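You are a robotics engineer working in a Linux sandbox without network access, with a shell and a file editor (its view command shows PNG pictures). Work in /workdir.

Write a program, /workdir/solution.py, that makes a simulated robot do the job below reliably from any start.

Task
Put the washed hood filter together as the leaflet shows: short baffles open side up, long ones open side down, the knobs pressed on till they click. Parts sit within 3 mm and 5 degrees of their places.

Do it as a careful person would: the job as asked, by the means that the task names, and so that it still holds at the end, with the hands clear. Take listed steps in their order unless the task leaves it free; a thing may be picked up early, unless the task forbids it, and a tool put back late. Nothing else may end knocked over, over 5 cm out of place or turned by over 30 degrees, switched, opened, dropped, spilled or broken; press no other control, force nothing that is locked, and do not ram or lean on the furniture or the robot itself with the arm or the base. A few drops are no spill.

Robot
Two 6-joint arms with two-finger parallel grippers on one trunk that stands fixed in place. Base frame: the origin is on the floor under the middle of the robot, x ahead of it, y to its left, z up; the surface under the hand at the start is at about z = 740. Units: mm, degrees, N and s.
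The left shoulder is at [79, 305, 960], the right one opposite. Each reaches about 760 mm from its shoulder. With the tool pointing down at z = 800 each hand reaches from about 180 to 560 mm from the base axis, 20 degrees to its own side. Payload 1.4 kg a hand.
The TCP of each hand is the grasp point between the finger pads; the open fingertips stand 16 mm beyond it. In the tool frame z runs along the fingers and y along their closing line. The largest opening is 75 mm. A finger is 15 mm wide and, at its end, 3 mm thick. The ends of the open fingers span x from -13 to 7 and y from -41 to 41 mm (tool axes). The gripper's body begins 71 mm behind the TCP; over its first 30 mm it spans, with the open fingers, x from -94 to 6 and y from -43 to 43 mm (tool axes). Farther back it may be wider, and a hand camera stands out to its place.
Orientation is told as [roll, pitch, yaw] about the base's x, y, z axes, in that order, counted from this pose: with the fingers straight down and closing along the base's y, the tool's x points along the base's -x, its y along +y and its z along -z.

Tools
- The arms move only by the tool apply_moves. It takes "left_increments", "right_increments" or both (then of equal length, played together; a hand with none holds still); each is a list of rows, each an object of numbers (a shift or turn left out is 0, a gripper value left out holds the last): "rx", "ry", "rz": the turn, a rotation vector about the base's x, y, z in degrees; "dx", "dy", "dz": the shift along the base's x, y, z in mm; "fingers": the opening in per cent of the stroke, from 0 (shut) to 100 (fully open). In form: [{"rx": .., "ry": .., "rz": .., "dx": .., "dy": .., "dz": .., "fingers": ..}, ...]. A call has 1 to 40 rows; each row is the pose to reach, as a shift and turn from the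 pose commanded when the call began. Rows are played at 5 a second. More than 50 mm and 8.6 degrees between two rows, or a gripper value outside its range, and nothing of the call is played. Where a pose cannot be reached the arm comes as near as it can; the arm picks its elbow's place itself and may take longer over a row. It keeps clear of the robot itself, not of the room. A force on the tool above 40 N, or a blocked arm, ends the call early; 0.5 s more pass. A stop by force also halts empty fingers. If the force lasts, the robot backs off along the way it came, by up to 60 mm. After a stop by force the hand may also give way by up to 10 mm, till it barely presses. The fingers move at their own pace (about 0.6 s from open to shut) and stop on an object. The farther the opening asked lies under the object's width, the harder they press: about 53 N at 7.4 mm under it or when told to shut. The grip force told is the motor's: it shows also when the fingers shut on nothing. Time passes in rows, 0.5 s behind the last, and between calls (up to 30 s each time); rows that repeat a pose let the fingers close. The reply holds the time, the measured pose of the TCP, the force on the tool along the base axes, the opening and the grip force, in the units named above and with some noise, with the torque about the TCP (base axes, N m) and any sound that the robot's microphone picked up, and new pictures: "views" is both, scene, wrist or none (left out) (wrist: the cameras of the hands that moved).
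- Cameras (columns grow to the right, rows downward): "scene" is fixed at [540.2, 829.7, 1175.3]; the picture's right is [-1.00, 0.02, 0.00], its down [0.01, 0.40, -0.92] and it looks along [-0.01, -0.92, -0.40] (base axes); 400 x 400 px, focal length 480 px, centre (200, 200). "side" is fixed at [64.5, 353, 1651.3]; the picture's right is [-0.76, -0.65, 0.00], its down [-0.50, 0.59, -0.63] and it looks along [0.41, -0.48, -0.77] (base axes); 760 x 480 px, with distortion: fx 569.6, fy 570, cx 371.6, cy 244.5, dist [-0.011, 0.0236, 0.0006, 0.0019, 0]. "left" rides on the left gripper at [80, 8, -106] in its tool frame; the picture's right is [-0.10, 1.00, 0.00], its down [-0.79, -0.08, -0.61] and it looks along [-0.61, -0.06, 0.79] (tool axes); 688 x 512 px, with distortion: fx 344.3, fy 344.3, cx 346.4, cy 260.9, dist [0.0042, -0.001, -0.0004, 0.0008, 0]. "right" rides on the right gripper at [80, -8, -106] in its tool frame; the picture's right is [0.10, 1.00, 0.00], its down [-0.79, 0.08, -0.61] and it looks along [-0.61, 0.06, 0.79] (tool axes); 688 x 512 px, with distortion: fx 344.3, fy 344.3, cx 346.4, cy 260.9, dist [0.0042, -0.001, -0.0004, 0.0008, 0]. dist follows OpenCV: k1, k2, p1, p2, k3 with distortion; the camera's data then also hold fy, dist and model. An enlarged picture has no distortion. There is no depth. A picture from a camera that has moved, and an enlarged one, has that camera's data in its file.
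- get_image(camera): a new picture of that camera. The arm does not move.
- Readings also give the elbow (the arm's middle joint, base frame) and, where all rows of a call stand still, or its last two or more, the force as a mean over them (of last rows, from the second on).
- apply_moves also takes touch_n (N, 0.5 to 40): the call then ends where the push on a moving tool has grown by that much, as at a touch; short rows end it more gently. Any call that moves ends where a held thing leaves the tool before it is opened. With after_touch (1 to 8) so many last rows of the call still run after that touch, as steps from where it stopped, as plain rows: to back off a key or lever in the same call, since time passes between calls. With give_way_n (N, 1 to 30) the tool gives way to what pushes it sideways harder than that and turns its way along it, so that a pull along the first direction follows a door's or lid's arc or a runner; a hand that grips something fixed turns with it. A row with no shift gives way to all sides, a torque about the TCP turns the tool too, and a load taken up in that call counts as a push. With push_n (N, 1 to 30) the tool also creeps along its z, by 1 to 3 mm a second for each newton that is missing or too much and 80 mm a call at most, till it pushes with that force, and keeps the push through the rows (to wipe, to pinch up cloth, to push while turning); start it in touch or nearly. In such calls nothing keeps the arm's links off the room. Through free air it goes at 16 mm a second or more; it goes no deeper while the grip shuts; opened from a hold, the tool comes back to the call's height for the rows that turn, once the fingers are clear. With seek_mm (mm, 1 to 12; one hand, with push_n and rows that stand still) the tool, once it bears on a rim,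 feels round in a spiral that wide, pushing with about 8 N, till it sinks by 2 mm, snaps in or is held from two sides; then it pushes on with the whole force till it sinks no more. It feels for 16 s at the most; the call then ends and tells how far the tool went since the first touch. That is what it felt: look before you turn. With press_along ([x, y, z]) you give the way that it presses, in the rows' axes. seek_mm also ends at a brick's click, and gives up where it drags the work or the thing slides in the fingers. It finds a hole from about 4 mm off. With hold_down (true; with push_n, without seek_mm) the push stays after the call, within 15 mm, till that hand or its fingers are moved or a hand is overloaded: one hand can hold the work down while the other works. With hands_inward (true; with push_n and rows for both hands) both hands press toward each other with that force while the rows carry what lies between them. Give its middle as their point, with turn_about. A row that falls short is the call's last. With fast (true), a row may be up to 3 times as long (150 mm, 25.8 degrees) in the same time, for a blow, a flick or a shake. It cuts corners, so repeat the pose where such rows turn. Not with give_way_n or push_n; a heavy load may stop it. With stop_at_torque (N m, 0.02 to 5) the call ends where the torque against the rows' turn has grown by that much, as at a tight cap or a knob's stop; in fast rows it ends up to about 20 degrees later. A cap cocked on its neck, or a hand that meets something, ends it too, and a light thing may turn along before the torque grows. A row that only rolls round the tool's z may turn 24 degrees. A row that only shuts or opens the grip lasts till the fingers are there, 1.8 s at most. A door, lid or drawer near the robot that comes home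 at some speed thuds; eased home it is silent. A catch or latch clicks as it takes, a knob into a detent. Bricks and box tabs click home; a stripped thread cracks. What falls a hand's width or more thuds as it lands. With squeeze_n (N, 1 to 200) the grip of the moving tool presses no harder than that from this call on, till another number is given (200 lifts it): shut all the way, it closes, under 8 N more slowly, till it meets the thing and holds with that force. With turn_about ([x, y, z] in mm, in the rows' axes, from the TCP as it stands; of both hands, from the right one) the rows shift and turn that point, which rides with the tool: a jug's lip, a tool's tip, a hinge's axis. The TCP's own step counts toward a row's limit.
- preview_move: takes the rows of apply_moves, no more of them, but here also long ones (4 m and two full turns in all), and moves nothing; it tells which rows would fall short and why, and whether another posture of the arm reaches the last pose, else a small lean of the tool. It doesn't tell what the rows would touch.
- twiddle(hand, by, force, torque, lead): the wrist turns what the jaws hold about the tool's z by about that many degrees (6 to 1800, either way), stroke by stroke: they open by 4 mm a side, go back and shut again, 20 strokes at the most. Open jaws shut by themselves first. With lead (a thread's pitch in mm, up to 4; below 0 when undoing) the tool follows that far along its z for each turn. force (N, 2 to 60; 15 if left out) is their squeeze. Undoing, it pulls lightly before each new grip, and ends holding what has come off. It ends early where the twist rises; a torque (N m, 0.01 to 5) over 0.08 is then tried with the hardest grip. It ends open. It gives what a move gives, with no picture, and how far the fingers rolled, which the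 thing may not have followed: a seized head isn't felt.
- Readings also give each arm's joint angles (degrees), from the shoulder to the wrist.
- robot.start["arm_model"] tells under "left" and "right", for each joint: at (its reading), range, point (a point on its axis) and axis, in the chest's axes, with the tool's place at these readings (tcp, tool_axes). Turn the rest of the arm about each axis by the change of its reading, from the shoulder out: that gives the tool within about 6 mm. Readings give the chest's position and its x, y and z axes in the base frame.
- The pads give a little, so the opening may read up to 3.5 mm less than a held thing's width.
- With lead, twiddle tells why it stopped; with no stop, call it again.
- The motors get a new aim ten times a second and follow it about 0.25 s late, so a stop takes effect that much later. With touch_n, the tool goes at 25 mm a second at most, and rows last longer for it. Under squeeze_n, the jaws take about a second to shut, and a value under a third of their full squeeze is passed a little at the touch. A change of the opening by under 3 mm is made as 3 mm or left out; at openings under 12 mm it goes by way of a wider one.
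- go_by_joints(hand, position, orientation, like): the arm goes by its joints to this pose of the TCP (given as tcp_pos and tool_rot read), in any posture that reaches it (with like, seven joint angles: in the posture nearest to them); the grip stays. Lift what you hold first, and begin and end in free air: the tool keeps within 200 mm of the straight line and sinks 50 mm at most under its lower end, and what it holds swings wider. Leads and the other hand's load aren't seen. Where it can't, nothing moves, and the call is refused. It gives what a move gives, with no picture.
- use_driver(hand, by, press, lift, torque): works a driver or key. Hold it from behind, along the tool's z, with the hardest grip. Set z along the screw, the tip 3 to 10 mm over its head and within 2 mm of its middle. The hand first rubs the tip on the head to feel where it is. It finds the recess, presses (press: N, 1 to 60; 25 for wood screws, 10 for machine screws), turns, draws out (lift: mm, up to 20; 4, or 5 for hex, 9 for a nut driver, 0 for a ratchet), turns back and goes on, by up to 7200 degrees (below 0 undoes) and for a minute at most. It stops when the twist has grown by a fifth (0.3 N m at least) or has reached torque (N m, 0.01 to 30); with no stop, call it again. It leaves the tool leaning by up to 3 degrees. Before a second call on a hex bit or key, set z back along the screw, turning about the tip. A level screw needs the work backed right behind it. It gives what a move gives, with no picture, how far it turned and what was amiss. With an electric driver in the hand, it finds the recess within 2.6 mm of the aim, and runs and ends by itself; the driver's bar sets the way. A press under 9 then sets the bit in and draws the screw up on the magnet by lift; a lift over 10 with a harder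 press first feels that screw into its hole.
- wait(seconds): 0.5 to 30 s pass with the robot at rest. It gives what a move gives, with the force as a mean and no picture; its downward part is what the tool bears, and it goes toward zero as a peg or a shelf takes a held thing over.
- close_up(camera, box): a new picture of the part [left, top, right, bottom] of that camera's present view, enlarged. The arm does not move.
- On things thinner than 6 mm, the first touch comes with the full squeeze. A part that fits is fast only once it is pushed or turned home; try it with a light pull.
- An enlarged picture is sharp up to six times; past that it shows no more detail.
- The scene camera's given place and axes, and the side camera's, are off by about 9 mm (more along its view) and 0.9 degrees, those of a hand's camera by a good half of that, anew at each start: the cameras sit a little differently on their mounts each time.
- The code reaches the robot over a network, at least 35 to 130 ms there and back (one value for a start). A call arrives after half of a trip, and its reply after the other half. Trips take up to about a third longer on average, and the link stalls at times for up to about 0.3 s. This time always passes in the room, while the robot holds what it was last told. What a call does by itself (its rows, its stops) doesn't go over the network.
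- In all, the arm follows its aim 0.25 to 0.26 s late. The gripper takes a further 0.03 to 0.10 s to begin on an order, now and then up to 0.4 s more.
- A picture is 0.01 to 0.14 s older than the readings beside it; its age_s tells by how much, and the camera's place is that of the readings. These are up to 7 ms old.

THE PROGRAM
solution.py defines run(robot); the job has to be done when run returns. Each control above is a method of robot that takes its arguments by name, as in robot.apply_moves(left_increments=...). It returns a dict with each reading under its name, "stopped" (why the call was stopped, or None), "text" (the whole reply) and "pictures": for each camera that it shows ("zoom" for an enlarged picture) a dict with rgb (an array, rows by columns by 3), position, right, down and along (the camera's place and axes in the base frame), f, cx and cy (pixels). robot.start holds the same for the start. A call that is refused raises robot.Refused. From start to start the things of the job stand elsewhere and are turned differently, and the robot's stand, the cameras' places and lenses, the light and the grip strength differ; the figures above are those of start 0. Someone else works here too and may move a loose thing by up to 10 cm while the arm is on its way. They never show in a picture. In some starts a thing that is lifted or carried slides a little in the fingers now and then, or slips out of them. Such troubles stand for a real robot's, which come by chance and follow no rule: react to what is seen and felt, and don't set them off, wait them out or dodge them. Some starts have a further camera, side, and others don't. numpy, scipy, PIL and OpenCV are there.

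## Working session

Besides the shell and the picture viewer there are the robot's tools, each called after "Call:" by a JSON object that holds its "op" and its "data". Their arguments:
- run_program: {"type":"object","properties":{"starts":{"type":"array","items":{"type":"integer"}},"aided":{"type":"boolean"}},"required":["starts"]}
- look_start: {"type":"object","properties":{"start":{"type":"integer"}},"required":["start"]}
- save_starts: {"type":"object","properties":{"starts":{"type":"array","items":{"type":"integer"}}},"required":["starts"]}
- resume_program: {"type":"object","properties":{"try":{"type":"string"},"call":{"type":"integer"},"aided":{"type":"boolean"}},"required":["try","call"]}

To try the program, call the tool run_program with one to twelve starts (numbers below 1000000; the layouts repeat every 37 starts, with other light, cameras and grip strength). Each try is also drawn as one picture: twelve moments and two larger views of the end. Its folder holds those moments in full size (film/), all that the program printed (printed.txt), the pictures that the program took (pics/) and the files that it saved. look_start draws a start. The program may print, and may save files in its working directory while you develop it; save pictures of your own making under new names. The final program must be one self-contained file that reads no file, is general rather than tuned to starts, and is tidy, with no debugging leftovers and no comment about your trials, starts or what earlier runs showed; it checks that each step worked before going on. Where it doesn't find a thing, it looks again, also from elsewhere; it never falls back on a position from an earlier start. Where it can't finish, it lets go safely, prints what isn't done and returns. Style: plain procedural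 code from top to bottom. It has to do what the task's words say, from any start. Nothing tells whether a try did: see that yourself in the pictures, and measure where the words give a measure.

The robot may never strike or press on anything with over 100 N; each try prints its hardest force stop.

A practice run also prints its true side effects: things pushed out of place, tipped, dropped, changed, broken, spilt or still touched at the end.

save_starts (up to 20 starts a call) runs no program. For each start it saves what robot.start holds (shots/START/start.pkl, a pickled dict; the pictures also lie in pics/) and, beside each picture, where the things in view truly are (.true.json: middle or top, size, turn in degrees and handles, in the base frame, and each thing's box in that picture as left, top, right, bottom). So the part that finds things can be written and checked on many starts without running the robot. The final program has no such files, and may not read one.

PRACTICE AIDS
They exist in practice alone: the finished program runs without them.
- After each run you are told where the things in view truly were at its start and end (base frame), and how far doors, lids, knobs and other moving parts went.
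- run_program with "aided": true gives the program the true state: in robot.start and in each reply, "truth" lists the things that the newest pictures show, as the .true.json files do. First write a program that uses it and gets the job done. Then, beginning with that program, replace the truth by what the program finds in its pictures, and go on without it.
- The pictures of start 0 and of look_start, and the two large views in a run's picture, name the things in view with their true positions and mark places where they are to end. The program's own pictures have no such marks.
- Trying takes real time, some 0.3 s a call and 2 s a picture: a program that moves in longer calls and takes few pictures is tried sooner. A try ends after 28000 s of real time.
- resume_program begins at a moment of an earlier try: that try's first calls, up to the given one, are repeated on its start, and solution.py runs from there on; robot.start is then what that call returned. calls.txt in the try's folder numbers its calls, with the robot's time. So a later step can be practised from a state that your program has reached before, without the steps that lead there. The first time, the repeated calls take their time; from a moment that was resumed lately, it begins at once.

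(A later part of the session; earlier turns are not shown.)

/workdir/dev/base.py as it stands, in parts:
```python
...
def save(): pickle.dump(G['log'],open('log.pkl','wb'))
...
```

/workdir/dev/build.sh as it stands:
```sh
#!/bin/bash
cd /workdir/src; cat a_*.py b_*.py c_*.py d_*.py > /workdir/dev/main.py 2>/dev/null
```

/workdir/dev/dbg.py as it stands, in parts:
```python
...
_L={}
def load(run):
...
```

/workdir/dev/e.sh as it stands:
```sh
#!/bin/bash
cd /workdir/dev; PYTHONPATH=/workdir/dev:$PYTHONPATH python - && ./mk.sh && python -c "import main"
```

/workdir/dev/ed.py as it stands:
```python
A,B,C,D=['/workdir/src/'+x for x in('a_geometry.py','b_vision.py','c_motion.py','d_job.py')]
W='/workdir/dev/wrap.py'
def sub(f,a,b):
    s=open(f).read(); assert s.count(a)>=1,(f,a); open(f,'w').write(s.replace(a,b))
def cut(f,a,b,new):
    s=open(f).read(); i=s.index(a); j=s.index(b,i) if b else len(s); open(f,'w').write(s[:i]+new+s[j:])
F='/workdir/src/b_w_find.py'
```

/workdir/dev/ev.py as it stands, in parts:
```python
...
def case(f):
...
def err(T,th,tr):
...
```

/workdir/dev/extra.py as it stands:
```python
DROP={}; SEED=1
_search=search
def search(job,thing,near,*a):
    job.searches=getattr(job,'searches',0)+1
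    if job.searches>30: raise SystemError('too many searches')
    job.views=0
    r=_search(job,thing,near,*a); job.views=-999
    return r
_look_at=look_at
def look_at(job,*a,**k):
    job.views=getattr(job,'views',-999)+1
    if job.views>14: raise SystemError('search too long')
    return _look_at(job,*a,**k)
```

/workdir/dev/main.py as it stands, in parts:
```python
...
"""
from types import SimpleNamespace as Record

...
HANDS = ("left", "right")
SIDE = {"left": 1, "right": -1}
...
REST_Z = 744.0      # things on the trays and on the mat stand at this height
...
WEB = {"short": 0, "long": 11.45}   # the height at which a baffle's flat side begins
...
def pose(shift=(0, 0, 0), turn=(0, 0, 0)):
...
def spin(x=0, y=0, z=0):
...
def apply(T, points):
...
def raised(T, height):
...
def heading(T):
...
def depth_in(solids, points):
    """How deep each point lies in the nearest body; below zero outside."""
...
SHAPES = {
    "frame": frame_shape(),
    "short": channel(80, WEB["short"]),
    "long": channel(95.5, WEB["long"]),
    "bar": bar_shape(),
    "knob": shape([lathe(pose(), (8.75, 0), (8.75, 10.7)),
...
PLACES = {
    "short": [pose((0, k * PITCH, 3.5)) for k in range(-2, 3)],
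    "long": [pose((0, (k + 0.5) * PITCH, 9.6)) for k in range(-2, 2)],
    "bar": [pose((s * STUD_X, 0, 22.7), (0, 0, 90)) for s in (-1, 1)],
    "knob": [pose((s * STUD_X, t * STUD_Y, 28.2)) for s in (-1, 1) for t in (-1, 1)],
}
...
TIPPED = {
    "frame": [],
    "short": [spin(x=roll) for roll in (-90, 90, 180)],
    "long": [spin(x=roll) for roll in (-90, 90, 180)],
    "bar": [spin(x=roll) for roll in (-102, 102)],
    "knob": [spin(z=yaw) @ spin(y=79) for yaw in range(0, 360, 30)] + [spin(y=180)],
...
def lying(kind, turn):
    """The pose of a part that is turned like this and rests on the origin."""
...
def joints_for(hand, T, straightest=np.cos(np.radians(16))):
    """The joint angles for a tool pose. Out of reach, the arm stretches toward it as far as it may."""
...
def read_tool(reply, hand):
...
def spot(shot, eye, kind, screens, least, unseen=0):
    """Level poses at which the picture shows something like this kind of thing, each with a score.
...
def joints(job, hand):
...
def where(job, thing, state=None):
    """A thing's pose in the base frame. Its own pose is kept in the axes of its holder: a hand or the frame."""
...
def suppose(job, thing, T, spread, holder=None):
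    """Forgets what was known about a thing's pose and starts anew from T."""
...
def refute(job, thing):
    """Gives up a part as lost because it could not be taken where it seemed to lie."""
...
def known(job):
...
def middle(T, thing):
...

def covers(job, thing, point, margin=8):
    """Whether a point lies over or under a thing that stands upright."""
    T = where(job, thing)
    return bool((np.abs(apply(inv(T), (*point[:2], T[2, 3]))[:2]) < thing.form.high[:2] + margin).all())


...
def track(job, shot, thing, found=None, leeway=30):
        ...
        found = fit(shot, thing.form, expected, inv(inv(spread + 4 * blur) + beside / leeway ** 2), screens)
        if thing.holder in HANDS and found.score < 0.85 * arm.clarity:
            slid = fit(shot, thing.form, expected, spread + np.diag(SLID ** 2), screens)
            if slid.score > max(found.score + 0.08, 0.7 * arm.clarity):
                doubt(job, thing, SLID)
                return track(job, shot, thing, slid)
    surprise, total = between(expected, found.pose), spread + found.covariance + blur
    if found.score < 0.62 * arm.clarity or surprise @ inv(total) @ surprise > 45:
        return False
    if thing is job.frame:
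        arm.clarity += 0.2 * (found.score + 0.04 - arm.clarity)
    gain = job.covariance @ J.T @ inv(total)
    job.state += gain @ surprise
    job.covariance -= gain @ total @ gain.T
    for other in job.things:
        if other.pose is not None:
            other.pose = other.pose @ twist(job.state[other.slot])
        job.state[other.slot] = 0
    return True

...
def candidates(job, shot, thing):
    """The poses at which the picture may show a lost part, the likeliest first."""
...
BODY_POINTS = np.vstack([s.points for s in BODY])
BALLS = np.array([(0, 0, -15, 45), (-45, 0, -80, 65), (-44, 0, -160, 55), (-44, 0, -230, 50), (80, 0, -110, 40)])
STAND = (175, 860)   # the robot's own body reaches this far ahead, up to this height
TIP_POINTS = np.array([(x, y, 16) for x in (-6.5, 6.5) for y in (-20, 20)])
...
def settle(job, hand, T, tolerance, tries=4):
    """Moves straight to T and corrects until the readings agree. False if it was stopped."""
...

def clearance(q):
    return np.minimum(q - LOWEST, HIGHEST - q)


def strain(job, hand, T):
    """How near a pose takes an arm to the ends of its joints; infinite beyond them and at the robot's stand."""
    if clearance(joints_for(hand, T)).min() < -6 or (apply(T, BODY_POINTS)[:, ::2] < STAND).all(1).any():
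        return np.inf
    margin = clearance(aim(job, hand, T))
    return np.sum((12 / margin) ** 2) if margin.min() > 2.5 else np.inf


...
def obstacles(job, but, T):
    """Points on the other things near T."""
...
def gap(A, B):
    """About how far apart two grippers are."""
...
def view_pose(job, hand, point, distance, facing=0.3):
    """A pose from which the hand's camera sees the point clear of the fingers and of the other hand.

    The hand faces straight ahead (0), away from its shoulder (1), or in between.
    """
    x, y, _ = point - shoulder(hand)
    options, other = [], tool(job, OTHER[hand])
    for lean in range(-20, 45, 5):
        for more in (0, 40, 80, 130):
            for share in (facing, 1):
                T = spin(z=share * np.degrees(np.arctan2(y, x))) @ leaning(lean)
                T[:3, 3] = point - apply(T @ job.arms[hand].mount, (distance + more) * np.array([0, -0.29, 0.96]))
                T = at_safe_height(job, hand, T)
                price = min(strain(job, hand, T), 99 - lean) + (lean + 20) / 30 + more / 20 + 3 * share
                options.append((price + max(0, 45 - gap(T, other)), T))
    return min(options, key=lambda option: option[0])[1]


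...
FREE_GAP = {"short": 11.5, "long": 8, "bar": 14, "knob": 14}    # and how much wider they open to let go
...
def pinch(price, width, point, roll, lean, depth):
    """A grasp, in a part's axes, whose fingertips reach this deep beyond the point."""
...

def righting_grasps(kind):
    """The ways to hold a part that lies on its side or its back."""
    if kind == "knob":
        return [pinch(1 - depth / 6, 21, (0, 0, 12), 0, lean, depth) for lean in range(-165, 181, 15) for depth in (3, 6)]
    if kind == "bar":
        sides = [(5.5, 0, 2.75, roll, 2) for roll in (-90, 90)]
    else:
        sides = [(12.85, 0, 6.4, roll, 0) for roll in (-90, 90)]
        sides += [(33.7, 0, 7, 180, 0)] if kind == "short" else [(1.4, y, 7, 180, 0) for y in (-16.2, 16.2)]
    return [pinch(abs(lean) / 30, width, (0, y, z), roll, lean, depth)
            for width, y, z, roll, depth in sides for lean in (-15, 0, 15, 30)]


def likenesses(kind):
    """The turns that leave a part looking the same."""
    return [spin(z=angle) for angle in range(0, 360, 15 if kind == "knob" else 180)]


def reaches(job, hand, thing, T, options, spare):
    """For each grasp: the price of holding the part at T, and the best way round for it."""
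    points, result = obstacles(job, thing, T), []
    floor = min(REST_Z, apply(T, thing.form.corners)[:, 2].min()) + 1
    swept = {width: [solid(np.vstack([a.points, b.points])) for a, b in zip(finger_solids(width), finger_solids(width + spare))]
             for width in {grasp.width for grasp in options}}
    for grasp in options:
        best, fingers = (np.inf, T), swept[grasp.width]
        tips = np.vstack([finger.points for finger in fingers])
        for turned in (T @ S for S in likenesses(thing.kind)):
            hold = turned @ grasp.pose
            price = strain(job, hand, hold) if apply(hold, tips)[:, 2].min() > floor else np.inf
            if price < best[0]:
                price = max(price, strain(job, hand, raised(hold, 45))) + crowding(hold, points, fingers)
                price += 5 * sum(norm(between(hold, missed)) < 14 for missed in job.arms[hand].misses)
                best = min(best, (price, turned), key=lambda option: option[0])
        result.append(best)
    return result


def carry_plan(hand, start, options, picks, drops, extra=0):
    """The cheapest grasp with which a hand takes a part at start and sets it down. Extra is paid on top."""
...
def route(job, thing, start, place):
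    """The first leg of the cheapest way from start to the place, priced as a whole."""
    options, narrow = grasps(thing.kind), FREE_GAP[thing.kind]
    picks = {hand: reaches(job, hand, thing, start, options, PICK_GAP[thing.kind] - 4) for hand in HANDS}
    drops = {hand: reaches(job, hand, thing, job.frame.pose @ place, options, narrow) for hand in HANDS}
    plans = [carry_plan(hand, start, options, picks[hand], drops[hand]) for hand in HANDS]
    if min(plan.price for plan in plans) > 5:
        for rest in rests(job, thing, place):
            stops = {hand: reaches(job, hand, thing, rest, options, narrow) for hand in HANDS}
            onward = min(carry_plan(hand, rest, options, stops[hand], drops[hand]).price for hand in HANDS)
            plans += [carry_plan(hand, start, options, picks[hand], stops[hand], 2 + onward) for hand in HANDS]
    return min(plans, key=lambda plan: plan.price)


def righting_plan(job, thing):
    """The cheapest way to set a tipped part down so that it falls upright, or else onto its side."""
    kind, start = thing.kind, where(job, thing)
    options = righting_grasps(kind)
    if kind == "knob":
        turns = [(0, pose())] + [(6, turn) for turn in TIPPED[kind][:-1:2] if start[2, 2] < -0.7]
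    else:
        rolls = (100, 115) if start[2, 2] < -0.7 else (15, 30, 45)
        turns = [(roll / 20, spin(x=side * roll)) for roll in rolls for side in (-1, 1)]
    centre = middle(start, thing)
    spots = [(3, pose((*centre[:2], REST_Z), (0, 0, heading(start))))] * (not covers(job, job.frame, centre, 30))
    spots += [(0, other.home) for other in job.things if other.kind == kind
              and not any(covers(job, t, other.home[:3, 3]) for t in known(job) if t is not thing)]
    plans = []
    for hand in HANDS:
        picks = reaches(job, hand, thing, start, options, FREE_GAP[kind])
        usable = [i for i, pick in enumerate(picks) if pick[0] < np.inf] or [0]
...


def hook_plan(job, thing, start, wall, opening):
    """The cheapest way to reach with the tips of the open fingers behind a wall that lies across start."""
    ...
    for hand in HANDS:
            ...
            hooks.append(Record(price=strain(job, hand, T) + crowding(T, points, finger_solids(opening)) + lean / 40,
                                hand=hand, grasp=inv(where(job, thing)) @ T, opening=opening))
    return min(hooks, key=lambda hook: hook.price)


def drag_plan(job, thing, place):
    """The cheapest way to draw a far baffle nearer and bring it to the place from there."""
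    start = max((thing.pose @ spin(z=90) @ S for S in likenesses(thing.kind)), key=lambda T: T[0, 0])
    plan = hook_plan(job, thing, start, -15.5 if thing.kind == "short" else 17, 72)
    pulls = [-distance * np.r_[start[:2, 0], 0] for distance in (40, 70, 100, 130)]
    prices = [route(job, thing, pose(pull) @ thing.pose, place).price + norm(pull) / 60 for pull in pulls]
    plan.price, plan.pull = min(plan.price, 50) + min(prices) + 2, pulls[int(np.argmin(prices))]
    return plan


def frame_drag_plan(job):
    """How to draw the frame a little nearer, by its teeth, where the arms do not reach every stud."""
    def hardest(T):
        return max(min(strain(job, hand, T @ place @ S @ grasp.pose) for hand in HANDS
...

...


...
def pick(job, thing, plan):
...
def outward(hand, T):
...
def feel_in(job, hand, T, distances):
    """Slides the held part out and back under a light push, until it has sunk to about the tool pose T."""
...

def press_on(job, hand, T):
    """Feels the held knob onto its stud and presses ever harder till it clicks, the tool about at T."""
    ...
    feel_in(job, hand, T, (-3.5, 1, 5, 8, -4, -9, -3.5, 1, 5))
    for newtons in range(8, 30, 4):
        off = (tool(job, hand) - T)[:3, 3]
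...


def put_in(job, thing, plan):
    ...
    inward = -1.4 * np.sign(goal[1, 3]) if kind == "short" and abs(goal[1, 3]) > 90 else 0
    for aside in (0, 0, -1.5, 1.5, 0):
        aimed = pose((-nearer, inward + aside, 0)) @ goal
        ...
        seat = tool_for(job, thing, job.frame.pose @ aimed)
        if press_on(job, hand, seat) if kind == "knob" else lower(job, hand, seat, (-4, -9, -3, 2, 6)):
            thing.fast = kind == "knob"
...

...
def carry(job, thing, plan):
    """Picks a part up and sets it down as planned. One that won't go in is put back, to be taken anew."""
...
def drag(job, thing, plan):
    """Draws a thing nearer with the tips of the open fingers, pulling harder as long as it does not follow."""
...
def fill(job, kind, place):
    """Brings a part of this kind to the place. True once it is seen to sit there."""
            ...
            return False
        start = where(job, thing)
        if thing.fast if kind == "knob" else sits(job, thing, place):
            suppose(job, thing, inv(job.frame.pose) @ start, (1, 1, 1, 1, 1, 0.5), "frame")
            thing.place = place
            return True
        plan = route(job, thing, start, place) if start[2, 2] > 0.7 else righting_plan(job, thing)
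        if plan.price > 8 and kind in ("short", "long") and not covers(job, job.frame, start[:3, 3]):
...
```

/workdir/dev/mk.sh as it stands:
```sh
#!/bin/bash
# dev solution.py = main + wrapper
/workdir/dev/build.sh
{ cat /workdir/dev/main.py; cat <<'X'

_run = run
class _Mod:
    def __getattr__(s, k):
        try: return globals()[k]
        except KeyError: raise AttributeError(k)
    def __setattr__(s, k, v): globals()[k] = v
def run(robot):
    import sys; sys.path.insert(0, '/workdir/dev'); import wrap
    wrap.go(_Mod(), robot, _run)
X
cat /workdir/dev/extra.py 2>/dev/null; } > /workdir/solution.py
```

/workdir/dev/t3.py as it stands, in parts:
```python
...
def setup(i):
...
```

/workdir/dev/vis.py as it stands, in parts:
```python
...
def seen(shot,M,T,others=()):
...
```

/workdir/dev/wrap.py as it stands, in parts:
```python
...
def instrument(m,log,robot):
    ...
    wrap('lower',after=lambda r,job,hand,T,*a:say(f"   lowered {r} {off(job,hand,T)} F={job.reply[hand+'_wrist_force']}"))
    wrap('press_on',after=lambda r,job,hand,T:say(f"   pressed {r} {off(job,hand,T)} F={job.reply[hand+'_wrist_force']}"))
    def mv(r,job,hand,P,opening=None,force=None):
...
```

```bash
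cd /workdir/dev; cat > q2.py <<'X'
# planner on the found poses of the drop cases (cached)
import os; os.environ['OMP_NUM_THREADS']='1'
from ev import *
def prep(p):
    f=f'cases/{p}.pkl'; job,shot,th,tr=case(f); c=f'/tmp/pose_{p}.npy'
    if not os.path.exists(c): np.save(c,[x for x in m.candidates(job,shot,th) if err(x.pose,th,tr)[1]][0].pose)
    m.suppose(job,th,np.load(c),(1,1,1,1,1,1))
    free=[P for P in m.PLACES[th.kind] if not any(t.place is not None and np.allclose(t.place,P) for t in job.things)]
    return job,th,free[0],tr
def one(p):
    job,th,place,tr=prep(p); start=th.pose; R=m.reaches; seen=[]
    def r(job,hand,thing,T,o,s): x=R(job,hand,thing,T,o,s); seen.append((hand[0],'pick' if T is start or np.allclose(T,start) else 'drop',round(min(a[0] for a in x),1))); return x
    m.reaches=r; t0=time.time(); pl=m.righting_plan(job,th); m.reaches=R
    d={}
    for h,k,v in seen: d[h+k]=min(d.get(h+k,np.inf),v)
    H=start@pl.grasp
    return p,th.kind,tr['centre'],tr['tilt'],round(np.degrees(np.arccos(start[2,2]))),pl.hand,round(pl.price,1),{k:float(v) for k,v in d.items()},'w',round(pl.width),'z',H[:3,2].round(1),'goal',pl.goal[:3,3].round(),round(np.degrees(np.arccos(pl.goal[2,2]))),round(time.time()-t0)
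ODD='013_start0_670 013_start14_169 013_start5_167 017_start12_366 017_start14_195 017_start14_328 017_start19_449 017_start6_216 017_start6_233 017_start4_171'.split()
if __name__=='__main__':
    import multiprocessing as mp
    with mp.Pool(2) as P:
        for r in P.imap(one,sys.argv[1:] or ODD): print(*r,flush=True)
X
time python q2.py
```

```text
013_start0_670 bar [507. -23. 772.] 103 117 left inf {'lpick': inf, 'ldrop': inf, 'rpick': inf, 'rdrop': inf} w 6 z [-0.5 -0.3 -0.8] goal [367. -52. 747.] 15 0
013_start14_169 short [570. 474. 762.] 90 92 left inf {'lpick': inf, 'ldrop': 0.9, 'rpick': inf, 'rdrop': inf} w 13 z [ 0.  -0.3  1. ] goal [573. 476. 749.] 15 0
013_start5_167 short [637. 360. 761.] 90 93 left inf {'lpick': inf, 'ldrop': 0.9, 'rpick': inf, 'rdrop': inf} w 13 z [-0.  -0.3  1. ] goal [640. 360. 749.] 15 0
017_start12_366 knob [508. -17. 772.] 77 69 right 0.5 {'lpick': 0.2, 'ldrop': inf, 'rpick': 0.2, 'rdrop': 0.2} w 21 z [ 0.3  0.6 -0.7] goal [ 320. -266.  745.] 0 2
017_start14_195 long [557. -73. 757.] 38 35 left inf {'lpick': inf, 'ldrop': inf, 'rpick': inf, 'rdrop': inf} w 13 z [-0.  -0.8 -0.6] goal [ 493. -262.  749.] 15 0
017_start14_328 long [580. -63. 759.] 44 45 right 24.8 {'lpick': 16.7, 'ldrop': inf, 'rpick': 20.9, 'rdrop': 0.6} w 13 z [ 0.7 -0.5 -0.6] goal [ 490. -262.  757.] 45 0
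017_start19_449 knob [520.   4. 773.] 54 54 left inf {'lpick': 0.4, 'ldrop': inf, 'rpick': 0.4, 'rdrop': inf} w 21 z [ 0.7  0.2 -0.7] goal [ 368. -379.  745.] 0 1
017_start6_216 long [ 561. -163.  755.] 168 164 right 10.0 {'lpick': inf, 'ldrop': inf, 'rpick': 0.2, 'rdrop': 1.3} w 1 z [ 0.3 -0.2 -0.9] goal [ 550. -312.  766.] 115 0
017_start6_233 long [ 567. -309.  750.] 180 178 right 7.3 {'lpick': inf, 'ldrop': inf, 'rpick': 0.6, 'rdrop': 0.9} w 1 z [ 0. -0. -1.] goal [ 550. -312.  766.] 115 0
017_start4_171 long [515.  43. 764.] 22 20 left inf {'lpick': inf, 'ldrop': inf, 'rpick': inf, 'rdrop': 3.8} w 13 z [-0.3 -0.9 -0.3] goal [ 424. -368.  749.] 15 0
real	1m35.506s
user	2m37.669s
sys	0m13.483s
```

```bash
cd /workdir; dev/e.sh <<'X'
from ed import *
cut(C,'def righting_grasps(kind):','def likenesses','''def righting_grasps(kind):
    """The ways to hold a part that leans, or lies on its side or its back."""
    if kind == "knob":
        return [pinch(1 - depth / 6, 21, (0, 0, 12), 0, lean, depth) for lean in range(-165, 181, 15) for depth in (3, 6)]
    if kind == "bar":
        return [pinch(abs(lean) / 30, 5.5, (0, 0, 2.75), roll, lean, 2) for roll in (-90, 90) for lean in (-15, 0, 15, 30)]
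    sides = [(12.85, 0, 6.4, -90), (12.85, 0, 6.4, 90), (33.7, 0, 7, 0), (33.7, 0, 6, 180)]
    sides += [(1.4, y, 5, 180) for y in (-16.2, 16.2) if kind == "long"]
    return [pinch(abs(lean) / 30, width, (x, y, z), roll, lean, 0) for width, y, z, roll in sides
            for x, lean in ((60, -50), (0, -15), (0, 0), (0, 15), (0, 30), (-60, 50))]


''')
cut(C,'def righting_plan(job, thing):','def hook_plan','''def righting_turns(kind, upended):
    """How a part may be turned when it is let go, each with a price: so that it falls upright, or else onto its side."""
    if kind == "knob":
        return ([(0, pose())] + [(2, spin(z=yaw) @ spin(y=25)) for yaw in (-50, 0, 50)]
                + [(7, turn) for turn in TIPPED[kind][:-1:2]])
    if not upended:
        return [(abs(roll) / 15, spin(x=roll)) for roll in range(-45, 46, 15)]
    return ([(abs(pitch) / 20, spin(y=pitch)) for pitch in (-65, -50, 50, 65)]
            + [(7, spin(x=roll)) for roll in (-115, -100, 100, 115) if kind == "short"])


def righting_plan(job, thing):
    """The cheapest way to take a tipped part and set it down on a free spot.

    The fingers may come somewhat askew: as they close, they roll the part into line with them.
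    """
    kind, start = thing.kind, where(job, thing)
    options, centre, plans = righting_grasps(kind), middle(start, thing), []
    spots = [(3, levelled(start, thing))] * (not covers(job, job.frame, centre, 30))
    spots += [(0, other.home) for other in job.things if other.kind == kind
              and not any(covers(job, t, other.home[:3, 3]) for t in known(job) if t is not thing)]
    axis = pose((0, 0, 2.75 if kind == "bar" else 6.4))
    for hand in HANDS:
        for askew in (0,) if kind == "knob" else (0, -15, 15, -30, 30):
            picks = reaches(job, hand, thing, start @ axis @ spin(x=askew) @ inv(axis), options, FREE_GAP[kind])
            usable = sorted(range(len(options)), key=lambda i: picks[i][0])[:max(1, sum(pick[0] < 30 for pick in picks))]
            held, picks = [options[i] for i in usable], [picks[i] for i in usable]
            for (price, T), (more, turn) in product(spots, righting_turns(kind, start[2, 2] < -0.7)):
                drops = reaches(job, hand, thing, raised(T, 1) @ lying(kind, turn), held, FREE_GAP[kind] / 2)
                plans.append(carry_plan(hand, start, held, picks, drops, price + more + abs(askew) / 8))
    return min(plans, key=lambda plan: plan.price)


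''')
sub(A,'from types import','from itertools import product\nfrom types import')
sub(B,'def covers(','''def levelled(T, thing):
    """The upright pose on the table under a part at T."""
    return pose((*middle(T, thing)[:2], REST_Z), (0, 0, heading(T)))


def covers(''')
sub(C,"    floor = min(REST_Z, apply(T, thing.form.corners)[:, 2].min()) + 1\n","    floor = np.clip(apply(T, thing.form.corners)[:, 2].min(), REST_Z - 4, REST_Z) + 1\n")
X
cd dev; sed -i "s/'pick' if T is start or np.allclose(T,start) else 'drop'/'pick' if s==m.FREE_GAP[thing.kind] else 'drop'/" q2.py; time python q2.py
```

```text
013_start0_670 bar [507. -23. 772.] 103 117 left inf {'lpick': 0.3, 'ldrop': inf, 'rpick': 0.3, 'rdrop': inf} w 6 z [-0.5 -0.3 -0.8] goal [358. -53. 751.] 45 0
013_start14_169 short [570. 474. 762.] 90 92 left 5.5 {'lpick': 0.2, 'ldrop': 0.3, 'rpick': inf, 'rdrop': inf} w 13 z [ 0.3  0.1 -1. ] goal [584. 481. 757.] 45 2
013_start5_167 short [637. 360. 761.] 90 93 left 6.0 {'lpick': 0.3, 'ldrop': 0.3, 'rpick': inf, 'rdrop': inf} w 13 z [ 0.3 -0.  -1. ] goal [633. 362. 757.] 45 2
017_start12_366 knob [508. -17. 772.] 77 69 right 0.5 {'lpick': 0.2, 'ldrop': 0.3, 'rpick': 0.2, 'rdrop': 0.2} w 21 z [ 0.3  0.6 -0.7] goal [ 320. -266.  745.] 0 4
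017_start14_195 long [557. -73. 757.] 38 35 right 3.6 {'lpick': 0.5, 'ldrop': inf, 'rpick': 0.2, 'rdrop': 0.3} w 34 z [ 0.4  0.4 -0.8] goal [ 495. -262.  745.] 0 0
017_start14_328 long [580. -63. 759.] 44 45 right 2.5 {'lpick': 0.4, 'ldrop': inf, 'rpick': 0.2, 'rdrop': 0.3} w 34 z [ 0.3  0.7 -0.6] goal [ 495. -262.  745.] 0 1
017_start19_449 knob [520.   4. 773.] 54 54 right 3.5 {'lpick': 0.4, 'ldrop': inf, 'rpick': 0.4, 'rdrop': 0.2} w 21 z [ 0.2  0.3 -0.9] goal [ 364. -383.  749.] 25 4
017_start6_216 long [ 561. -163.  755.] 168 164 right 12.3 {'lpick': 0.4, 'ldrop': 0.2, 'rpick': 0.2, 'rdrop': 0.3} w 13 z [ 0.6  0.6 -0.5] goal [ 556. -163.  818.] 50 1
017_start6_233 long [ 567. -309.  750.] 180 178 left inf {'lpick': inf, 'ldrop': 0.2, 'rpick': 0.2, 'rdrop': 0.1} w 13 z [-0.7 -0.7 -0. ] goal [ 567. -302.  832.] 65 1
017_start4_171 long [515.  43. 764.] 22 20 right 1.6 {'lpick': 0.2, 'ldrop': inf, 'rpick': 0.2, 'rdrop': 0.2} w 34 z [ 0.3  0.3 -0.9] goal [ 422. -368.  745.] 0 1
real	0m10.053s
user	0m18.694s
sys	0m0.302s
```

```bash
cd /workdir; dev/e.sh <<'X'
from ed import *
sub(C,"for x, lean in ((60, -50), (0, -15), (0, 0), (0, 15), (0, 30), (-60, 50))]","for x, lean in ((70, -32), (70, -24), (0, -15), (0, 0), (0, 15), (0, 30))]")
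sub(C,"""    return ([(abs(pitch) / 20, spin(y=pitch)) for pitch in (-65, -50, 50, 65)]
            + [(7, spin(x=roll)) for roll in (-115, -100, 100, 115) if kind == "short"])
""","""    return [(pitch / 20, spin(z=yaw) @ spin(y=pitch)) for pitch in (55, 63, 70) for yaw in range(0, 360, 45)]
""")
sub(C,"so that it falls upright, or else onto its side.","so that it falls upright, or else onto its side.")
sub(C,"""    spots += [(0, other.home) for other in job.things if other.kind == kind
              and not any(covers(job, t, other.home[:3, 3]) for t in known(job) if t is not thing)]
""","""    spots += [(3 * (other.kind != kind), other.home) for other in job.things
              if depth_in(thing.form.solids, apply(inv(other.home), obstacles(job, thing, other.home))).max() < -6
              and other is not job.frame]
""")
X
cd dev; time python q2.py
```

```text
013_start0_670 bar [507. -23. 772.] 103 117 right 11.6 {'lpick': 0.3, 'ldrop': 0.7, 'rpick': 0.3, 'rdrop': 0.5} w 6 z [ 0.1  0.2 -1. ] goal [ 573. -414.  751.] 45 2
013_start14_169 short [570. 474. 762.] 90 92 left 5.5 {'lpick': 0.2, 'ldrop': 0.3, 'rpick': inf, 'rdrop': inf} w 13 z [ 0.3  0.1 -1. ] goal [584. 481. 757.] 45 2
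013_start5_167 short [637. 360. 761.] 90 93 left 6.0 {'lpick': 0.3, 'ldrop': 0.3, 'rpick': inf, 'rdrop': inf} w 13 z [ 0.3 -0.  -1. ] goal [633. 362. 757.] 45 2
017_start12_366 knob [508. -17. 772.] 77 69 right 0.5 {'lpick': 0.2, 'ldrop': 0.1, 'rpick': 0.2, 'rdrop': 0.1} w 21 z [ 0.3  0.6 -0.7] goal [ 320. -266.  745.] 0 23
017_start14_195 long [557. -73. 757.] 38 35 right 3.6 {'lpick': 0.5, 'ldrop': 0.3, 'rpick': 0.2, 'rdrop': 0.3} w 34 z [ 0.4  0.4 -0.8] goal [ 495. -262.  745.] 0 2
017_start14_328 long [580. -63. 759.] 44 45 right 2.5 {'lpick': 0.4, 'ldrop': 0.3, 'rpick': 0.2, 'rdrop': 0.3} w 34 z [ 0.3  0.7 -0.6] goal [ 495. -262.  745.] 0 2
017_start19_449 knob [520.   4. 773.] 54 54 right 3.5 {'lpick': 0.4, 'ldrop': 0.1, 'rpick': 0.4, 'rdrop': 0.1} w 21 z [ 0.2  0.3 -0.9] goal [ 364. -383.  749.] 25 24
017_start6_216 long [ 561. -163.  755.] 168 164 left 8.2 {'lpick': 0.7, 'ldrop': 0.1, 'rpick': 0.2, 'rdrop': 0.6} w 1 z [ 0.6 -0.3 -0.8] goal [ 488. -309.  823.] 55 12
017_start6_233 long [ 567. -309.  750.] 180 178 right 7.3 {'lpick': inf, 'ldrop': 0.1, 'rpick': 0.2, 'rdrop': 0.1} w 34 z [ 0.3  0.4 -0.9] goal [ 551. -308.  835.] 70 10
017_start4_171 long [515.  43. 764.] 22 20 right 1.6 {'lpick': 0.2, 'ldrop': 0.3, 'rpick': 0.2, 'rdrop': 0.2} w 34 z [ 0.3  0.3 -0.9] goal [ 422. -368.  745.] 0 2
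real	0m42.284s
user	1m21.065s
sys	0m0.446s
```

```bash
cd /workdir/dev; cat > q1.py <<'X'
from dbg import *
R=pickle.load(open('../runs/018_start2/prev.pkl','rb'))
bad=np.array(["body" in t for h,T,t in R]); oth=np.array([t!='every row is in reach' for h,T,t in R])&~bad
L=load('019_start10'); E=[m.read_tool(L['calls'][n][2],'right') for n in (280,281,286)]; print(E[0][:3].round(2))
# poses that were reached in real runs
import glob,dbg
G=[]
for f in sorted(glob.glob('../runs/019*/log.pkl')):
    L=load(f.split('/')[2])
    G+=[m.read_tool(r,h) for name,kw,r in L['calls'] if name=='apply_moves' and 'body' not in r['text'] for h in m.HANDS if h+'_increments' in kw and r[h+'_tcp_pos'][0]<380]; dbg._L.clear()
pickle.dump((R,bad,oth,E,G),open('stand.pkl','wb'))
X
python q1.py; cat > q5.py <<'X'
from dbg import *
R,bad,oth,E,G=pickle.load(open('stand.pkl','rb'))
B=np.array([(0, 0, -15, 65), (-45, 0, -80, 65), (-44, 0, -160, 55), (-44, 0, -230, 50), (80, 0, -110, 40)])
def room(T,x,z): return (m.norm(np.maximum(m.apply(T,B[:,:3])[:,::2]-(x,z),0),axis=1)-B[:,3]).min()
for x in (150,160,170,180):
  for z in (820,835,850,865):
    p=np.array([room(T,x,z)<0 for h,T,t in R]); print(x,z,(bad&~p).sum(),(p&~bad&~oth).sum(),round(room(E[2],x,z)),sum(room(T,x,z)<0 for T in G),end=' | ')
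  print()
X
python q5.py
```

```text
[[  0.09  -0.64   0.76 277.2 ]
 [ -0.99   0.03   0.14  59.1 ]
 [ -0.11  -0.77  -0.63 802.7 ]]
150 820 15 6 18 0 | 150 835 8 14 12 0 | 150 850 7 29 -2 6 | 150 865 7 41 -16 9 | 
160 820 7 21 9 1 | 160 835 2 39 3 1 | 160 850 2 60 -4 8 | 160 865 2 75 -19 13 | 
170 820 4 57 0 6 | 170 835 0 81 -6 12 | 170 850 0 97 -9 15 | 170 865 0 110 -19 24 | 
180 820 2 95 -9 11 | 180 835 0 118 -16 16 | 180 850 0 138 -19 28 | 180 865 0 156 -19 33 | 
```

```bash
cd /workdir; dev/e.sh <<'X'
from ed import *
sub(C,"BALLS = np.array([(0, 0, -15, 45),","BALLS = np.array([(0, 0, -15, 65),")
sub(C,"STAND = (175, 860) ","STAND = (168, 835) ")
sub(C,'''    if clearance(joints_for(hand, T)).min() < -6 or (apply(T, BODY_POINTS)[:, ::2] < STAND).all(1).any():
''','''    beyond = np.maximum(apply(T, BALLS[:, :3])[:, ::2] - STAND, 0)
    if clearance(joints_for(hand, T)).min() < -6 or (norm(beyond, axis=1) < BALLS[:, 3]).any():
''')
sub(C,'''def clearance(q):''','''def cheapest(options):
    return min(options, key=lambda option: option.price)


def clearance(q):''')
sub(C,"min(plans, key=lambda plan: plan.price)","cheapest(plans)")
sub(C,"min(hooks, key=lambda hook: hook.price)","cheapest(hooks)")
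sub(C,'''    if min(plan.price for plan in plans) > 5:''','''    if cheapest(plans).price > 5:''')
sub(C,'''                options.append((price + max(0, 45 - gap(T, other)), T))
    return min(options, key=lambda option: option[0])[1]''','''                options.append(Record(price=price + max(0, 45 - gap(T, other)), pose=T))
    return cheapest(options).pose''')
sub(C,'''                plans.append(carry_plan(hand, start, held, picks, drops, price + more + abs(askew) / 8))''','''                across = max(0, -SIDE[hand] * T[1, 3])
                plans.append(carry_plan(hand, start, held, picks, drops, price + more + abs(askew) / 8 + across / 30))''')
sub(C,"spots = [(3, levelled(start, thing))]","spots = [(5, levelled(start, thing))]")
sub(C,"spots += [(3 * (other.kind != kind), other.home)","spots += [(2 if other.kind == kind else 5, other.home)")
cut(C,'def drag_plan(job, thing, place):','def frame_drag_plan','''def drag_plan(job, thing, place):
    """The cheapest way to draw a far baffle nearer and bring it to the place from there."""
    level = thing.pose if thing.pose[2, 2] > 0.97 else levelled(thing.pose, thing)
    start = max((level @ spin(z=90) @ S for S in likenesses(thing.kind)), key=lambda T: T[0, 0])
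    hollow = thing.pose[2, 2] * (1 if thing.kind == "short" else -1) > 0.97
    plan = hook_plan(job, thing, start, -15.5 if hollow else 17, 72)
    pulls = [-distance * np.r_[start[:2, 0], 0] for distance in (40, 70, 100, 130)]
    prices = [route(job, thing, pose(pull) @ level, place).price + norm(pull) / 60 for pull in pulls]
    plan.price, plan.pull = min(plan.price, 50) + min(prices) + 2, pulls[int(np.argmin(prices))]
    return plan


''')
sub(C,"hand=hand, grasp=inv(where(job, thing)) @ T, opening=opening))","hand=hand, grasp=inv(where(job, thing)) @ T, opening=opening, goal=None))")
cut(D,"        plan = route(job, thing, start, place) if start[2, 2] > 0.7","    return False\n\n\ndef review",'''        plan = next_step(job, thing, place)
        if plan.price == np.inf:
            refute(job, thing)
        elif plan.goal is None:
            drag(job, thing, plan)
        else:
            carry(job, thing, plan)
''')
sub(D,"        start = where(job, thing)\n        if thing.fast if","        if thing.fast if")
sub(D,"inv(job.frame.pose) @ start, (1, 1, 1, 1, 1, 0.5)","inv(job.frame.pose) @ where(job, thing), (1, 1, 1, 1, 1, 0.5)")
sub(C,'def frame_drag_plan(job):','''def next_step(job, thing, place):
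    """The cheapest way to get a part on toward its place: carried, set upright first, or drawn nearer first."""
    start = where(job, thing)
    upright = start[2, 2] > 0.7
    plan = route(job, thing, start, place) if upright else Record(price=np.inf)
    if plan.price > 6 and start[2, 2] < 0.97:
        plan = cheapest([plan, righting_plan(job, thing)])
    if plan.price > (8 if upright else 25) and thing.kind in WEB and not covers(job, job.frame, start[:3, 3]):
        plan = cheapest([plan, drag_plan(job, thing, place)])
    return plan


def frame_drag_plan(job):''')
cut(D,'def press_on(job, hand, T):','    for newtons in range(8, 30, 4):','''def press_on(job, hand, T, back):
    """Feels the held knob onto its stud, beginning this far back, and presses ever harder till it clicks."""
    settle(job, hand, pose(-back * outward(hand, T)) @ raised(T, 11), 1, 3)
    job.heard = ""
    feel_in(job, hand, T, (*np.arange(-back, 7, 4.3), 8.5, -4, -11, -3.5, 1, 5))
''')
sub(D,"for aside in (0, 0, -1.5, 1.5, 0):","for aside, back in ((0, 3.5), (0, 7), (-2, 4.5), (2, 4.5), (-1, 7), (1, 7)):")
sub(D,"press_on(job, hand, seat) if","press_on(job, hand, seat, back) if")
sub(W,"lambda r,job,hand,T:say(f\"   pressed","lambda r,job,hand,T,*a:say(f\"   pressed")
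X
cd dev; sed -i 's/pl=m.righting_plan(job,th)/pl=m.next_step(job,th,place)/; s/.w.,round(pl.width),/"w",getattr(pl,"width",None),/; s/.goal.,pl.goal\[:3,3\].round(),round(np.degrees(np.arccos(pl.goal\[2,2\])))/(pl.pull if pl.goal is None else (pl.goal[:3,3].round(),round(np.degrees(np.arccos(min(1,pl.goal[2,2]))))))/; s/,{k:float(v) for k,v in d.items()}//' q2.py; python q2.py; cat > t3b.py <<'X'
from t3 import *
for i in map(int,sys.argv[1:]):
    job=setup(i); t0=time.time(); p=m.frame_drag_plan(job); o=f'F{m.norm(p.pull):.0f}({p.hand[0]}{p.price:.0f})'; job.frame.pose=m.pose(p.pull)@job.frame.pose
    for kind,places in m.PLACES.items():
        supply=np.mean([t.pose[:3,3] for t in m.known(job) if t.kind==kind],axis=0); o+=' | '
        for place in sorted(places,key=lambda P:-m.norm((job.frame.pose@P)[:3,3]-supply)):
            th=min([t for t in job.things if t.kind==kind and t.place is None],key=lambda t:t.pose[0,3]); o+=' '
            for k in range(4):
                p=m.next_step(job,th,place)
                if p.goal is None: th.pose=m.pose(p.pull)@th.pose; o+=f'd{m.norm(p.pull):.0f}'; continue
                o+=f'{p.hand[0].upper()}{p.price:.0f}'
                if p.price==np.inf or m.norm((p.goal-job.frame.pose@place)[:3,3])<1: break
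                th.pose=p.goal
            th.pose=job.frame.pose@place; th.place=place
    print(i,o,round(time.time()-t0),flush=True)
X
export OMP_NUM_THREADS=1; (python t3b.py 0 1 2 3 4 5 6 7 8 9 > /tmp/a.txt &  python t3b.py 10 11 12 13 14 15 16 17 18 19 > /tmp/b.txt; wait); cat /tmp/a.txt /tmp/b.txt
```

```text
013_start0_670 bar [507. -23. 772.] 103 117 right 13.6 w 5.5 z [ 0.1  0.2 -1. ] (array([ 573., -414.,  751.]), 45) 2
013_start14_169 short [570. 474. 762.] 90 92 left 7.5 w 12.85 z [ 0.3  0.1 -1. ] (array([584., 481., 757.]), 45) 2
013_start5_167 short [637. 360. 761.] 90 93 left 8.0 w 12.85 z [ 0.3 -0.  -1. ] (array([633., 362., 757.]), 45) 2
017_start12_366 knob [508. -17. 772.] 77 69 right 2.5 w 21 z [ 0.3  0.6 -0.7] (array([ 320., -266.,  745.]), 0) 21
017_start14_195 long [557. -73. 757.] 38 35 right 5.6 w 33.7 z [ 0.4  0.4 -0.8] (array([ 495., -262.,  745.]), 0) 2
017_start14_328 long [580. -63. 759.] 44 45 right 4.5 w 33.7 z [ 0.3  0.7 -0.6] (array([ 495., -262.,  745.]), 0) 2
017_start19_449 knob [520.   4. 773.] 54 54 right 5.5 w 21 z [ 0.2  0.3 -0.9] (array([ 364., -383.,  749.]), 25) 22
017_start6_216 long [ 561. -163.  755.] 168 164 right 10.7 w 12.85 z [ 0.3  0.7 -0.7] (array([ 424., -306.,  823.]), 55) 12
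017_start6_233 long [ 567. -309.  750.] 180 178 right 9.3 w 33.7 z [ 0.3  0.4 -0.9] (array([ 551., -308.,  835.]), 70) 10
017_start4_171 long [515.  43. 764.] 22 20 right 0.7 w 33.7 z [ 0.4  0.3 -0.9] (array([ 518., -105.,  753.]), 0) 0
0 F0(r1) |  R2 L5R1 L3 L3 d70L2 |  R2 R2 d40R2 d100R1 |  R1 R1 |  R4L2 R1 R1 R0 15
1 F10(r1) |  L6R2 L6R2 L6 d70L3 d130L2 |  R3 R2 d70R2 d130R1 |  R2 R1 |  R5L3 R1 R2 R0 17
2 F0(l1) |  L1 L1 L1 L1 d70L1 |  R4L1 R4 R8 d100R2 |  L1 L1 |  R3L1 R2 R1 R0 13
3 F0(l1) |  L2 L1 L1 L1 d100L1 |  R4L1 R3 R2 d70R2 |  L1 L1 |  R3L1 R1 R1 R0 14
4 F0(r1) |  L4R1 L2 L2 L2 d70L1 |  R1 R1 R1 d70R1 |  R1 R1 |  R3L1 R1 R1 R0 15
5 F0(l1) |  L6R2 L3 L2 d70L1 d130L3 |  R5L2 R2 R5 d100R2 |  L2 L1 |  R4L2 R1 R2 R0 15
6 F0(l1) |  L1 L1 L1 L1 L6 |  R4L1 R2 R1 R2 |  L1 L1 |  R3L1 R1 R1 R0 11
7 F0(l1) |  L2 L1 L1 L2 d100L2 |  R5L1 R5L1 R5 d70R2 |  L2 L1 |  L2 L2 R1 R0 11
8 F0(l1) |  L2 L1 L1 L1 d70L1 |  R5L1 R3 R3 d70R2 |  L1 L1 |  R3L1 R1 R2 R0 13
9 F0(l1) |  L2 L1 d40L1 d100L1 d130d70L1 |  R4L1 R2 R4 d100R1 |  L1 L1 |  R3L1 R1 R1 R0 16
10 F0(l1) |  L1 L1 L1 L1 d100L1 |  R4L1 R3 R2 R3 |  L1 L1 |  L1 L1 R1 R0 9
11 F0(l1) |  L5 L2 L1 L1 d100L1 |  R6L2 R5 d70R2 d100R3 |  L2 L1 |  L1 L1 R3 R0 11
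12 F0(l1) |  L1 L1 L1 L1 d100L1 |  L2 R4L1 R2 R3 |  L1 L1 |  L2 L1 R2 R0 10
13 F0(l1) |  L3 L2 L1 L1 d40L1 |  R2 R1 R1 d40R1 |  L1 R1 |  R3L1 R1 R1 R0 13
14 F30(l1) |  L2 L1 L1 d70L1 d130L2 |  R6L1 d40R6L1 d100R5 d130d40R3 |  L1 L1 |  L1 L2 R5 R0 17
15 F0(l1) |  L1 L1 L1 L1 d70L1 |  L2 L4 R2 R7 |  L1 L0 |  L1 L1 R1 R0 11
16 F0(r1) |  R2 L3 L1 L1 L4 |  R1 R1 R1 d70R1 |  R1 R1 |  R3L1 R1 R1 R0 12
17 F0(l1) |  L1 L1 L1 L1 d70L1 |  L2 R4L1 R3 d40R2 |  L1 L0 |  L1 L1 L1 R0 11
18 F0(l1) |  L1 L1 L1 L1 d100L1 |  R5L1 R5L1 d40R5L1 d100R2 |  L1 L1 |  R5L2 L2 R1 R0 15
19 F0(l1) |  L3 L2 L1 d70L1 d130L3 |  R3 R2 R4 d100R1 |  R2 L1 |  R3L1 R1 R1 R0 14
```

```bash
cd /workdir; cp dev/extra.py dev/extra_std.py; cat > dev/extra_resume.py <<'X'
CASES='013_start0_670 013_start14_169 013_start5_167 017_start12_366 017_start14_195 017_start19_446 017_start6_216 017_start6_233 017_start4_171'.split()
def _run(robot):
    import pickle
    def off(c):
        r=pickle.load(open(f'/workdir/dev/cases/{c}.pkl','rb'))['job'].reply
        return norm(np.subtract(r['left_tcp_pos']+r['right_tcp_pos'],robot.start['left_tcp_pos']+robot.start['right_tcp_pos']))
    c=min(CASES,key=off); print(c,round(off(c),1)); c=pickle.load(open(f'/workdir/dev/cases/{c}.pkl','rb')); job=c['job']
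    job.robot=robot; job.reply=robot.start; robot.log['job']=job
    for t in job.things:
        t.form=SHAPES[t.kind]; t.refuted=[]
        if t.place is not None: t.place=[P for P in PLACES[t.kind] if np.allclose(P,t.place,atol=1)][0]
    for h,a in job.arms.items(): a.command=joints(job,h); a.slack=a.trim=0; a.misses=[]
    th=job.things[c['i']]; parts=[t for t in job.things if t.kind==th.kind]
    supply=np.mean([t.home[:3,3] for t in parts],axis=0)
    place=[P for P in sorted(PLACES[th.kind],key=lambda P:-norm((job.frame.pose@P)[:3,3]-supply)) if not any(t.place is P for t in parts)][0]
    if search(job,th,th.pose[:3,3]):
        others=[t for t in parts if t is not th and t.place is None]
        for t in others: t.place=0
        print('filled',fill(job,th.kind,place))
X
cat dev/extra_std.py dev/extra_resume.py > dev/extra.py; dev/mk.sh; cd dev; cat > cn.py <<'X'
import pickle,sys,re
for c in sys.argv[1:]:
    run,n=c.rsplit('_',1); t=pickle.load(open(f'cases/{c}.pkl','rb'))['job'].reply['t']
    print(c,t,[l.strip()[:60] for l in open(f'../runs/{run}/calls.txt') if re.search(rf'\b{t:.1f}\b',l[:40])][:2])
X
python cn.py 013_start0_670 013_start14_169 013_start5_167 017_start12_366 017_start14_195 017_start19_446 017_start6_216 017_start6_233 017_start4_171; sed -n 1,3p ../runs/017_start6/calls.txt | cut -c1-150
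```

```text
013_start0_670 843.8 ['669 843.8 s apply_moves']
013_start14_169 304.4 ['168 304.4 s apply_moves']
013_start5_167 298.6 ['166 298.6 s apply_moves']
017_start12_366 635.1 ['370 635.1 s apply_moves']
017_start14_195 374.2 ['195 374.2 s apply_moves']
017_start19_446 743.2 ['450 743.2 s apply_moves']
017_start6_216 426.5 ['220 426.5 s apply_moves']
017_start6_233 463.7 ['237 463.7 s apply_moves']
017_start4_171 319.5 ['171 319.5 s apply_moves']
1 3.5 s apply_moves
2 7.8 s apply_moves
3 8.0 s get_image
```

Call:
{"op": "resume_program", "data": {"try": "017_start6", "call": 220, "aided": true}}

```text
start 6: the program ran to its end; ended at 780 s after 103 calls; force stops 0; side effects: none; picture: runs/020_start6/film.png
truly, at the start (base frame, mm): filter frame middle [531.0, 44.0, 763.0], turned -87.0 degrees; short baffle middle [336.0, 425.0, 750.0], turned -5.0 degrees; short baffle middle [400.0, 422.0, 750.0], turned -7.0 degrees; short baffle middle [462.0, 411.0, 750.0], turned -5.0 degrees; short baffle middle [525.0, 409.0, 750.0], turned -7.0 degrees; short baffle middle [587.0, 398.0, 750.0], turned -5.0 degrees; long baffle middle [370.0, -307.0, 750.0], turned -4.0 degrees; long baffle middle [433.0, -306.0, 750.0], turned -2.0 degrees; long baffle middle [496.0, -313.0, 750.0], turned -4.0 degrees; long baffle middle [559.0, -312.0, 750.0], turned -2.0 degrees; clamp bar middle [317.0, 57.0, 762.0], turned -89.0 degrees; clamp bar middle [365.0, 58.0, 762.0], turned -89.0 degrees; black snap knob middle [311.0, -221.0, 754.0], turned -93.0 degrees; black snap knob middle [308.0, -275.0, 754.0], turned -93.0 degrees; black snap knob middle [306.0, -329.0, 754.0], turned -93.0 degrees; black snap knob middle [303.0, -383.0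, 754.0], turned -93.0 degrees
truly, at the end (base frame, mm): filter frame middle [531.0, 44.0, 763.0], turned -87.0 degrees; short baffle middle [537.0, -60.0, 754.0], turned -87.0 degrees; short baffle middle [534.0, -9.0, 754.0], turned -87.0 degrees; short baffle middle [532.0, 43.0, 754.0], turned -87.0 degrees; short baffle middle [528.0, 96.0, 754.0], turned -87.0 degrees; short baffle middle [525.0, 147.0, 754.0], turned 93.0 degrees; long baffle middle [527.0, 121.0, 760.0], turned -87.0 degrees; long baffle middle [529.0, 70.0, 760.0], turned -87.0 degrees; long baffle middle [532.0, 17.0, 760.0], turned -87.0 degrees; long baffle middle [535.0, -34.0, 760.0], turned -87.0 degrees; clamp bar middle [316.0, 57.0, 762.0], turned -89.0 degrees; clamp bar middle [364.0, 58.0, 762.0], turned -89.0 degrees; black snap knob middle [315.0, -222.0, 754.0], turned -93.0 degrees; black snap knob middle [313.0, -275.0, 754.0], turned -93.0 degrees; black snap knob middle [310.0, -329.0, 754.0], turned -93.0 degrees; black snap knob middle [308.0, -383.0, 754.0], turned -93.0 degrees
017_start6_216 0.3
filled True
res + calls 103 real 666 in calls 470 cpu 197
```

```bash
cd /workdir/runs; grep -v "settle\|#\|force" 020_start6/trace.txt | cut -c1-150
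```

```text
   0  SEARCH long9 near [538.3 -80.6 812.6]
   4   FOUND True [ 561.6 -162.1  761.9   19.  -176.4   17.6]
   4 FILL long [  0.  -78.1   9.6] t=449
   4  pick right long9 at [ 561.6 -162.1  761.9] up=-0.98 g=[  8.  -12.   -0.5] z=[-5.   7.5  4.3] price 11.3
  12     TRIM right [ 0.5  0.9  0.6 -0.4 -1.8  0.1]
  13     TRIM right [ 0.8  1.4  0.8 -0.3 -1.8  0.1]
  14   picked True w=11.5
  14  put_by long9 to [ 424.  -306.2  823.2]
  19    lowered True [ 2.3 -0.6  5.1] F=[1.2, 2.6, -3.3]
  21   put [-121.7 -343.3   79.     2.2   54.6   -4.1] lost=True holder=None
  21  SEARCH long9 near [ 424.  -306.2  823.2]
  25   FOUND True [ 418.5 -292.8  752.8 -170.4   29.9   -4.7]
  25  pick right long9 at [ 418.5 -292.8  752.8] up=-0.99 g=[-8.  16.2 -8.9] z=[5.  0.  8.7] price 12.2
  34   picked True w=0.7
  34  put_by long9 to [ 416.5 -286.6  834.7]
  37    lowered True [ 0.9  1.3 -0.8] F=[-0.2, 2.6, -2.3]
  39    TEXT the right forearm leant on something, up to 4 N
  39   put [-127.4 -323.6   90.4   41.3   61.   -58.7] lost=True holder=None
  39  SEARCH long9 near [ 416.5 -286.6  834.7]
  43   FOUND True [ 402.9 -292.9  756.5   72.   161.9    5.5]
  43  pick right long9 at [ 402.9 -292.9  756.5] up=-1.00 g=[76.5 16.2 -9.6] z=[-4.1  0.   9.1] price 7.5
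  50   picked True w=1.2
  50  put_by long9 to [ 551.1 -307.8  834.8]
  53    lowered True [-0.9 -1.5 -1.2] F=[1.0, -0.9, 2.4]
  55   put [   6.1 -351.4   91.1   77.2  -35.9  111.1] lost=True holder=None
  55  SEARCH long9 near [ 551.1 -307.8  834.8]
  56     TRIM right [ 0.4  0.1  0.2  1.8 -0.3  0.7]
  59   FOUND True [ 489.4 -284.9  756.3 -165.1   60.5   -3.7]
  59  pick right long9 at [ 489.4 -284.9  756.3] up=-1.00 g=[-78.5 -16.2  -8.6] z=[ 5.3 -0.   8.5] price 11.6
  66   picked True w=1.2
  66  put_by long9 to [ 551.3 -308.   830.1]
  72    lowered True [-1.6 -5.1  4.7] F=[-0.2, -1.5, -3.2]
  74   put [   6.4 -351.6   86.5   69.8  -32.5  114.8] lost=True holder=None
  74  SEARCH long9 near [ 551.3 -308.   830.1]
  75     TRIM right [ 0.4  0.  -0.2  1.8 -0.4  1.8]
  78   FOUND True [ 516.3 -279.4  744.9   -0.1   -0.6  129.7]
  78  pick right long9 at [ 516.3 -279.4  744.9] up=1.00 g=[28.8 -0.  21.3] z=[-3.4  0.  -9.4] price 0.7
  86   picked True w=33.1
  86  put_in long9 to [  0.  -78.1   9.6]
  99    lined True [ 0.5  0.   0.6  0.  -0.2  0.1] sd [0.4 0.1 0.3 0.3 0.2 0.1]
 100    lowered True [0.2 1.2 0.5] F=[4.2, 2.6, 0.7]
 103   put [ -0.3 -77.7  10.1  -0.2  -0.6  -0. ] lost=False holder=frame
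```

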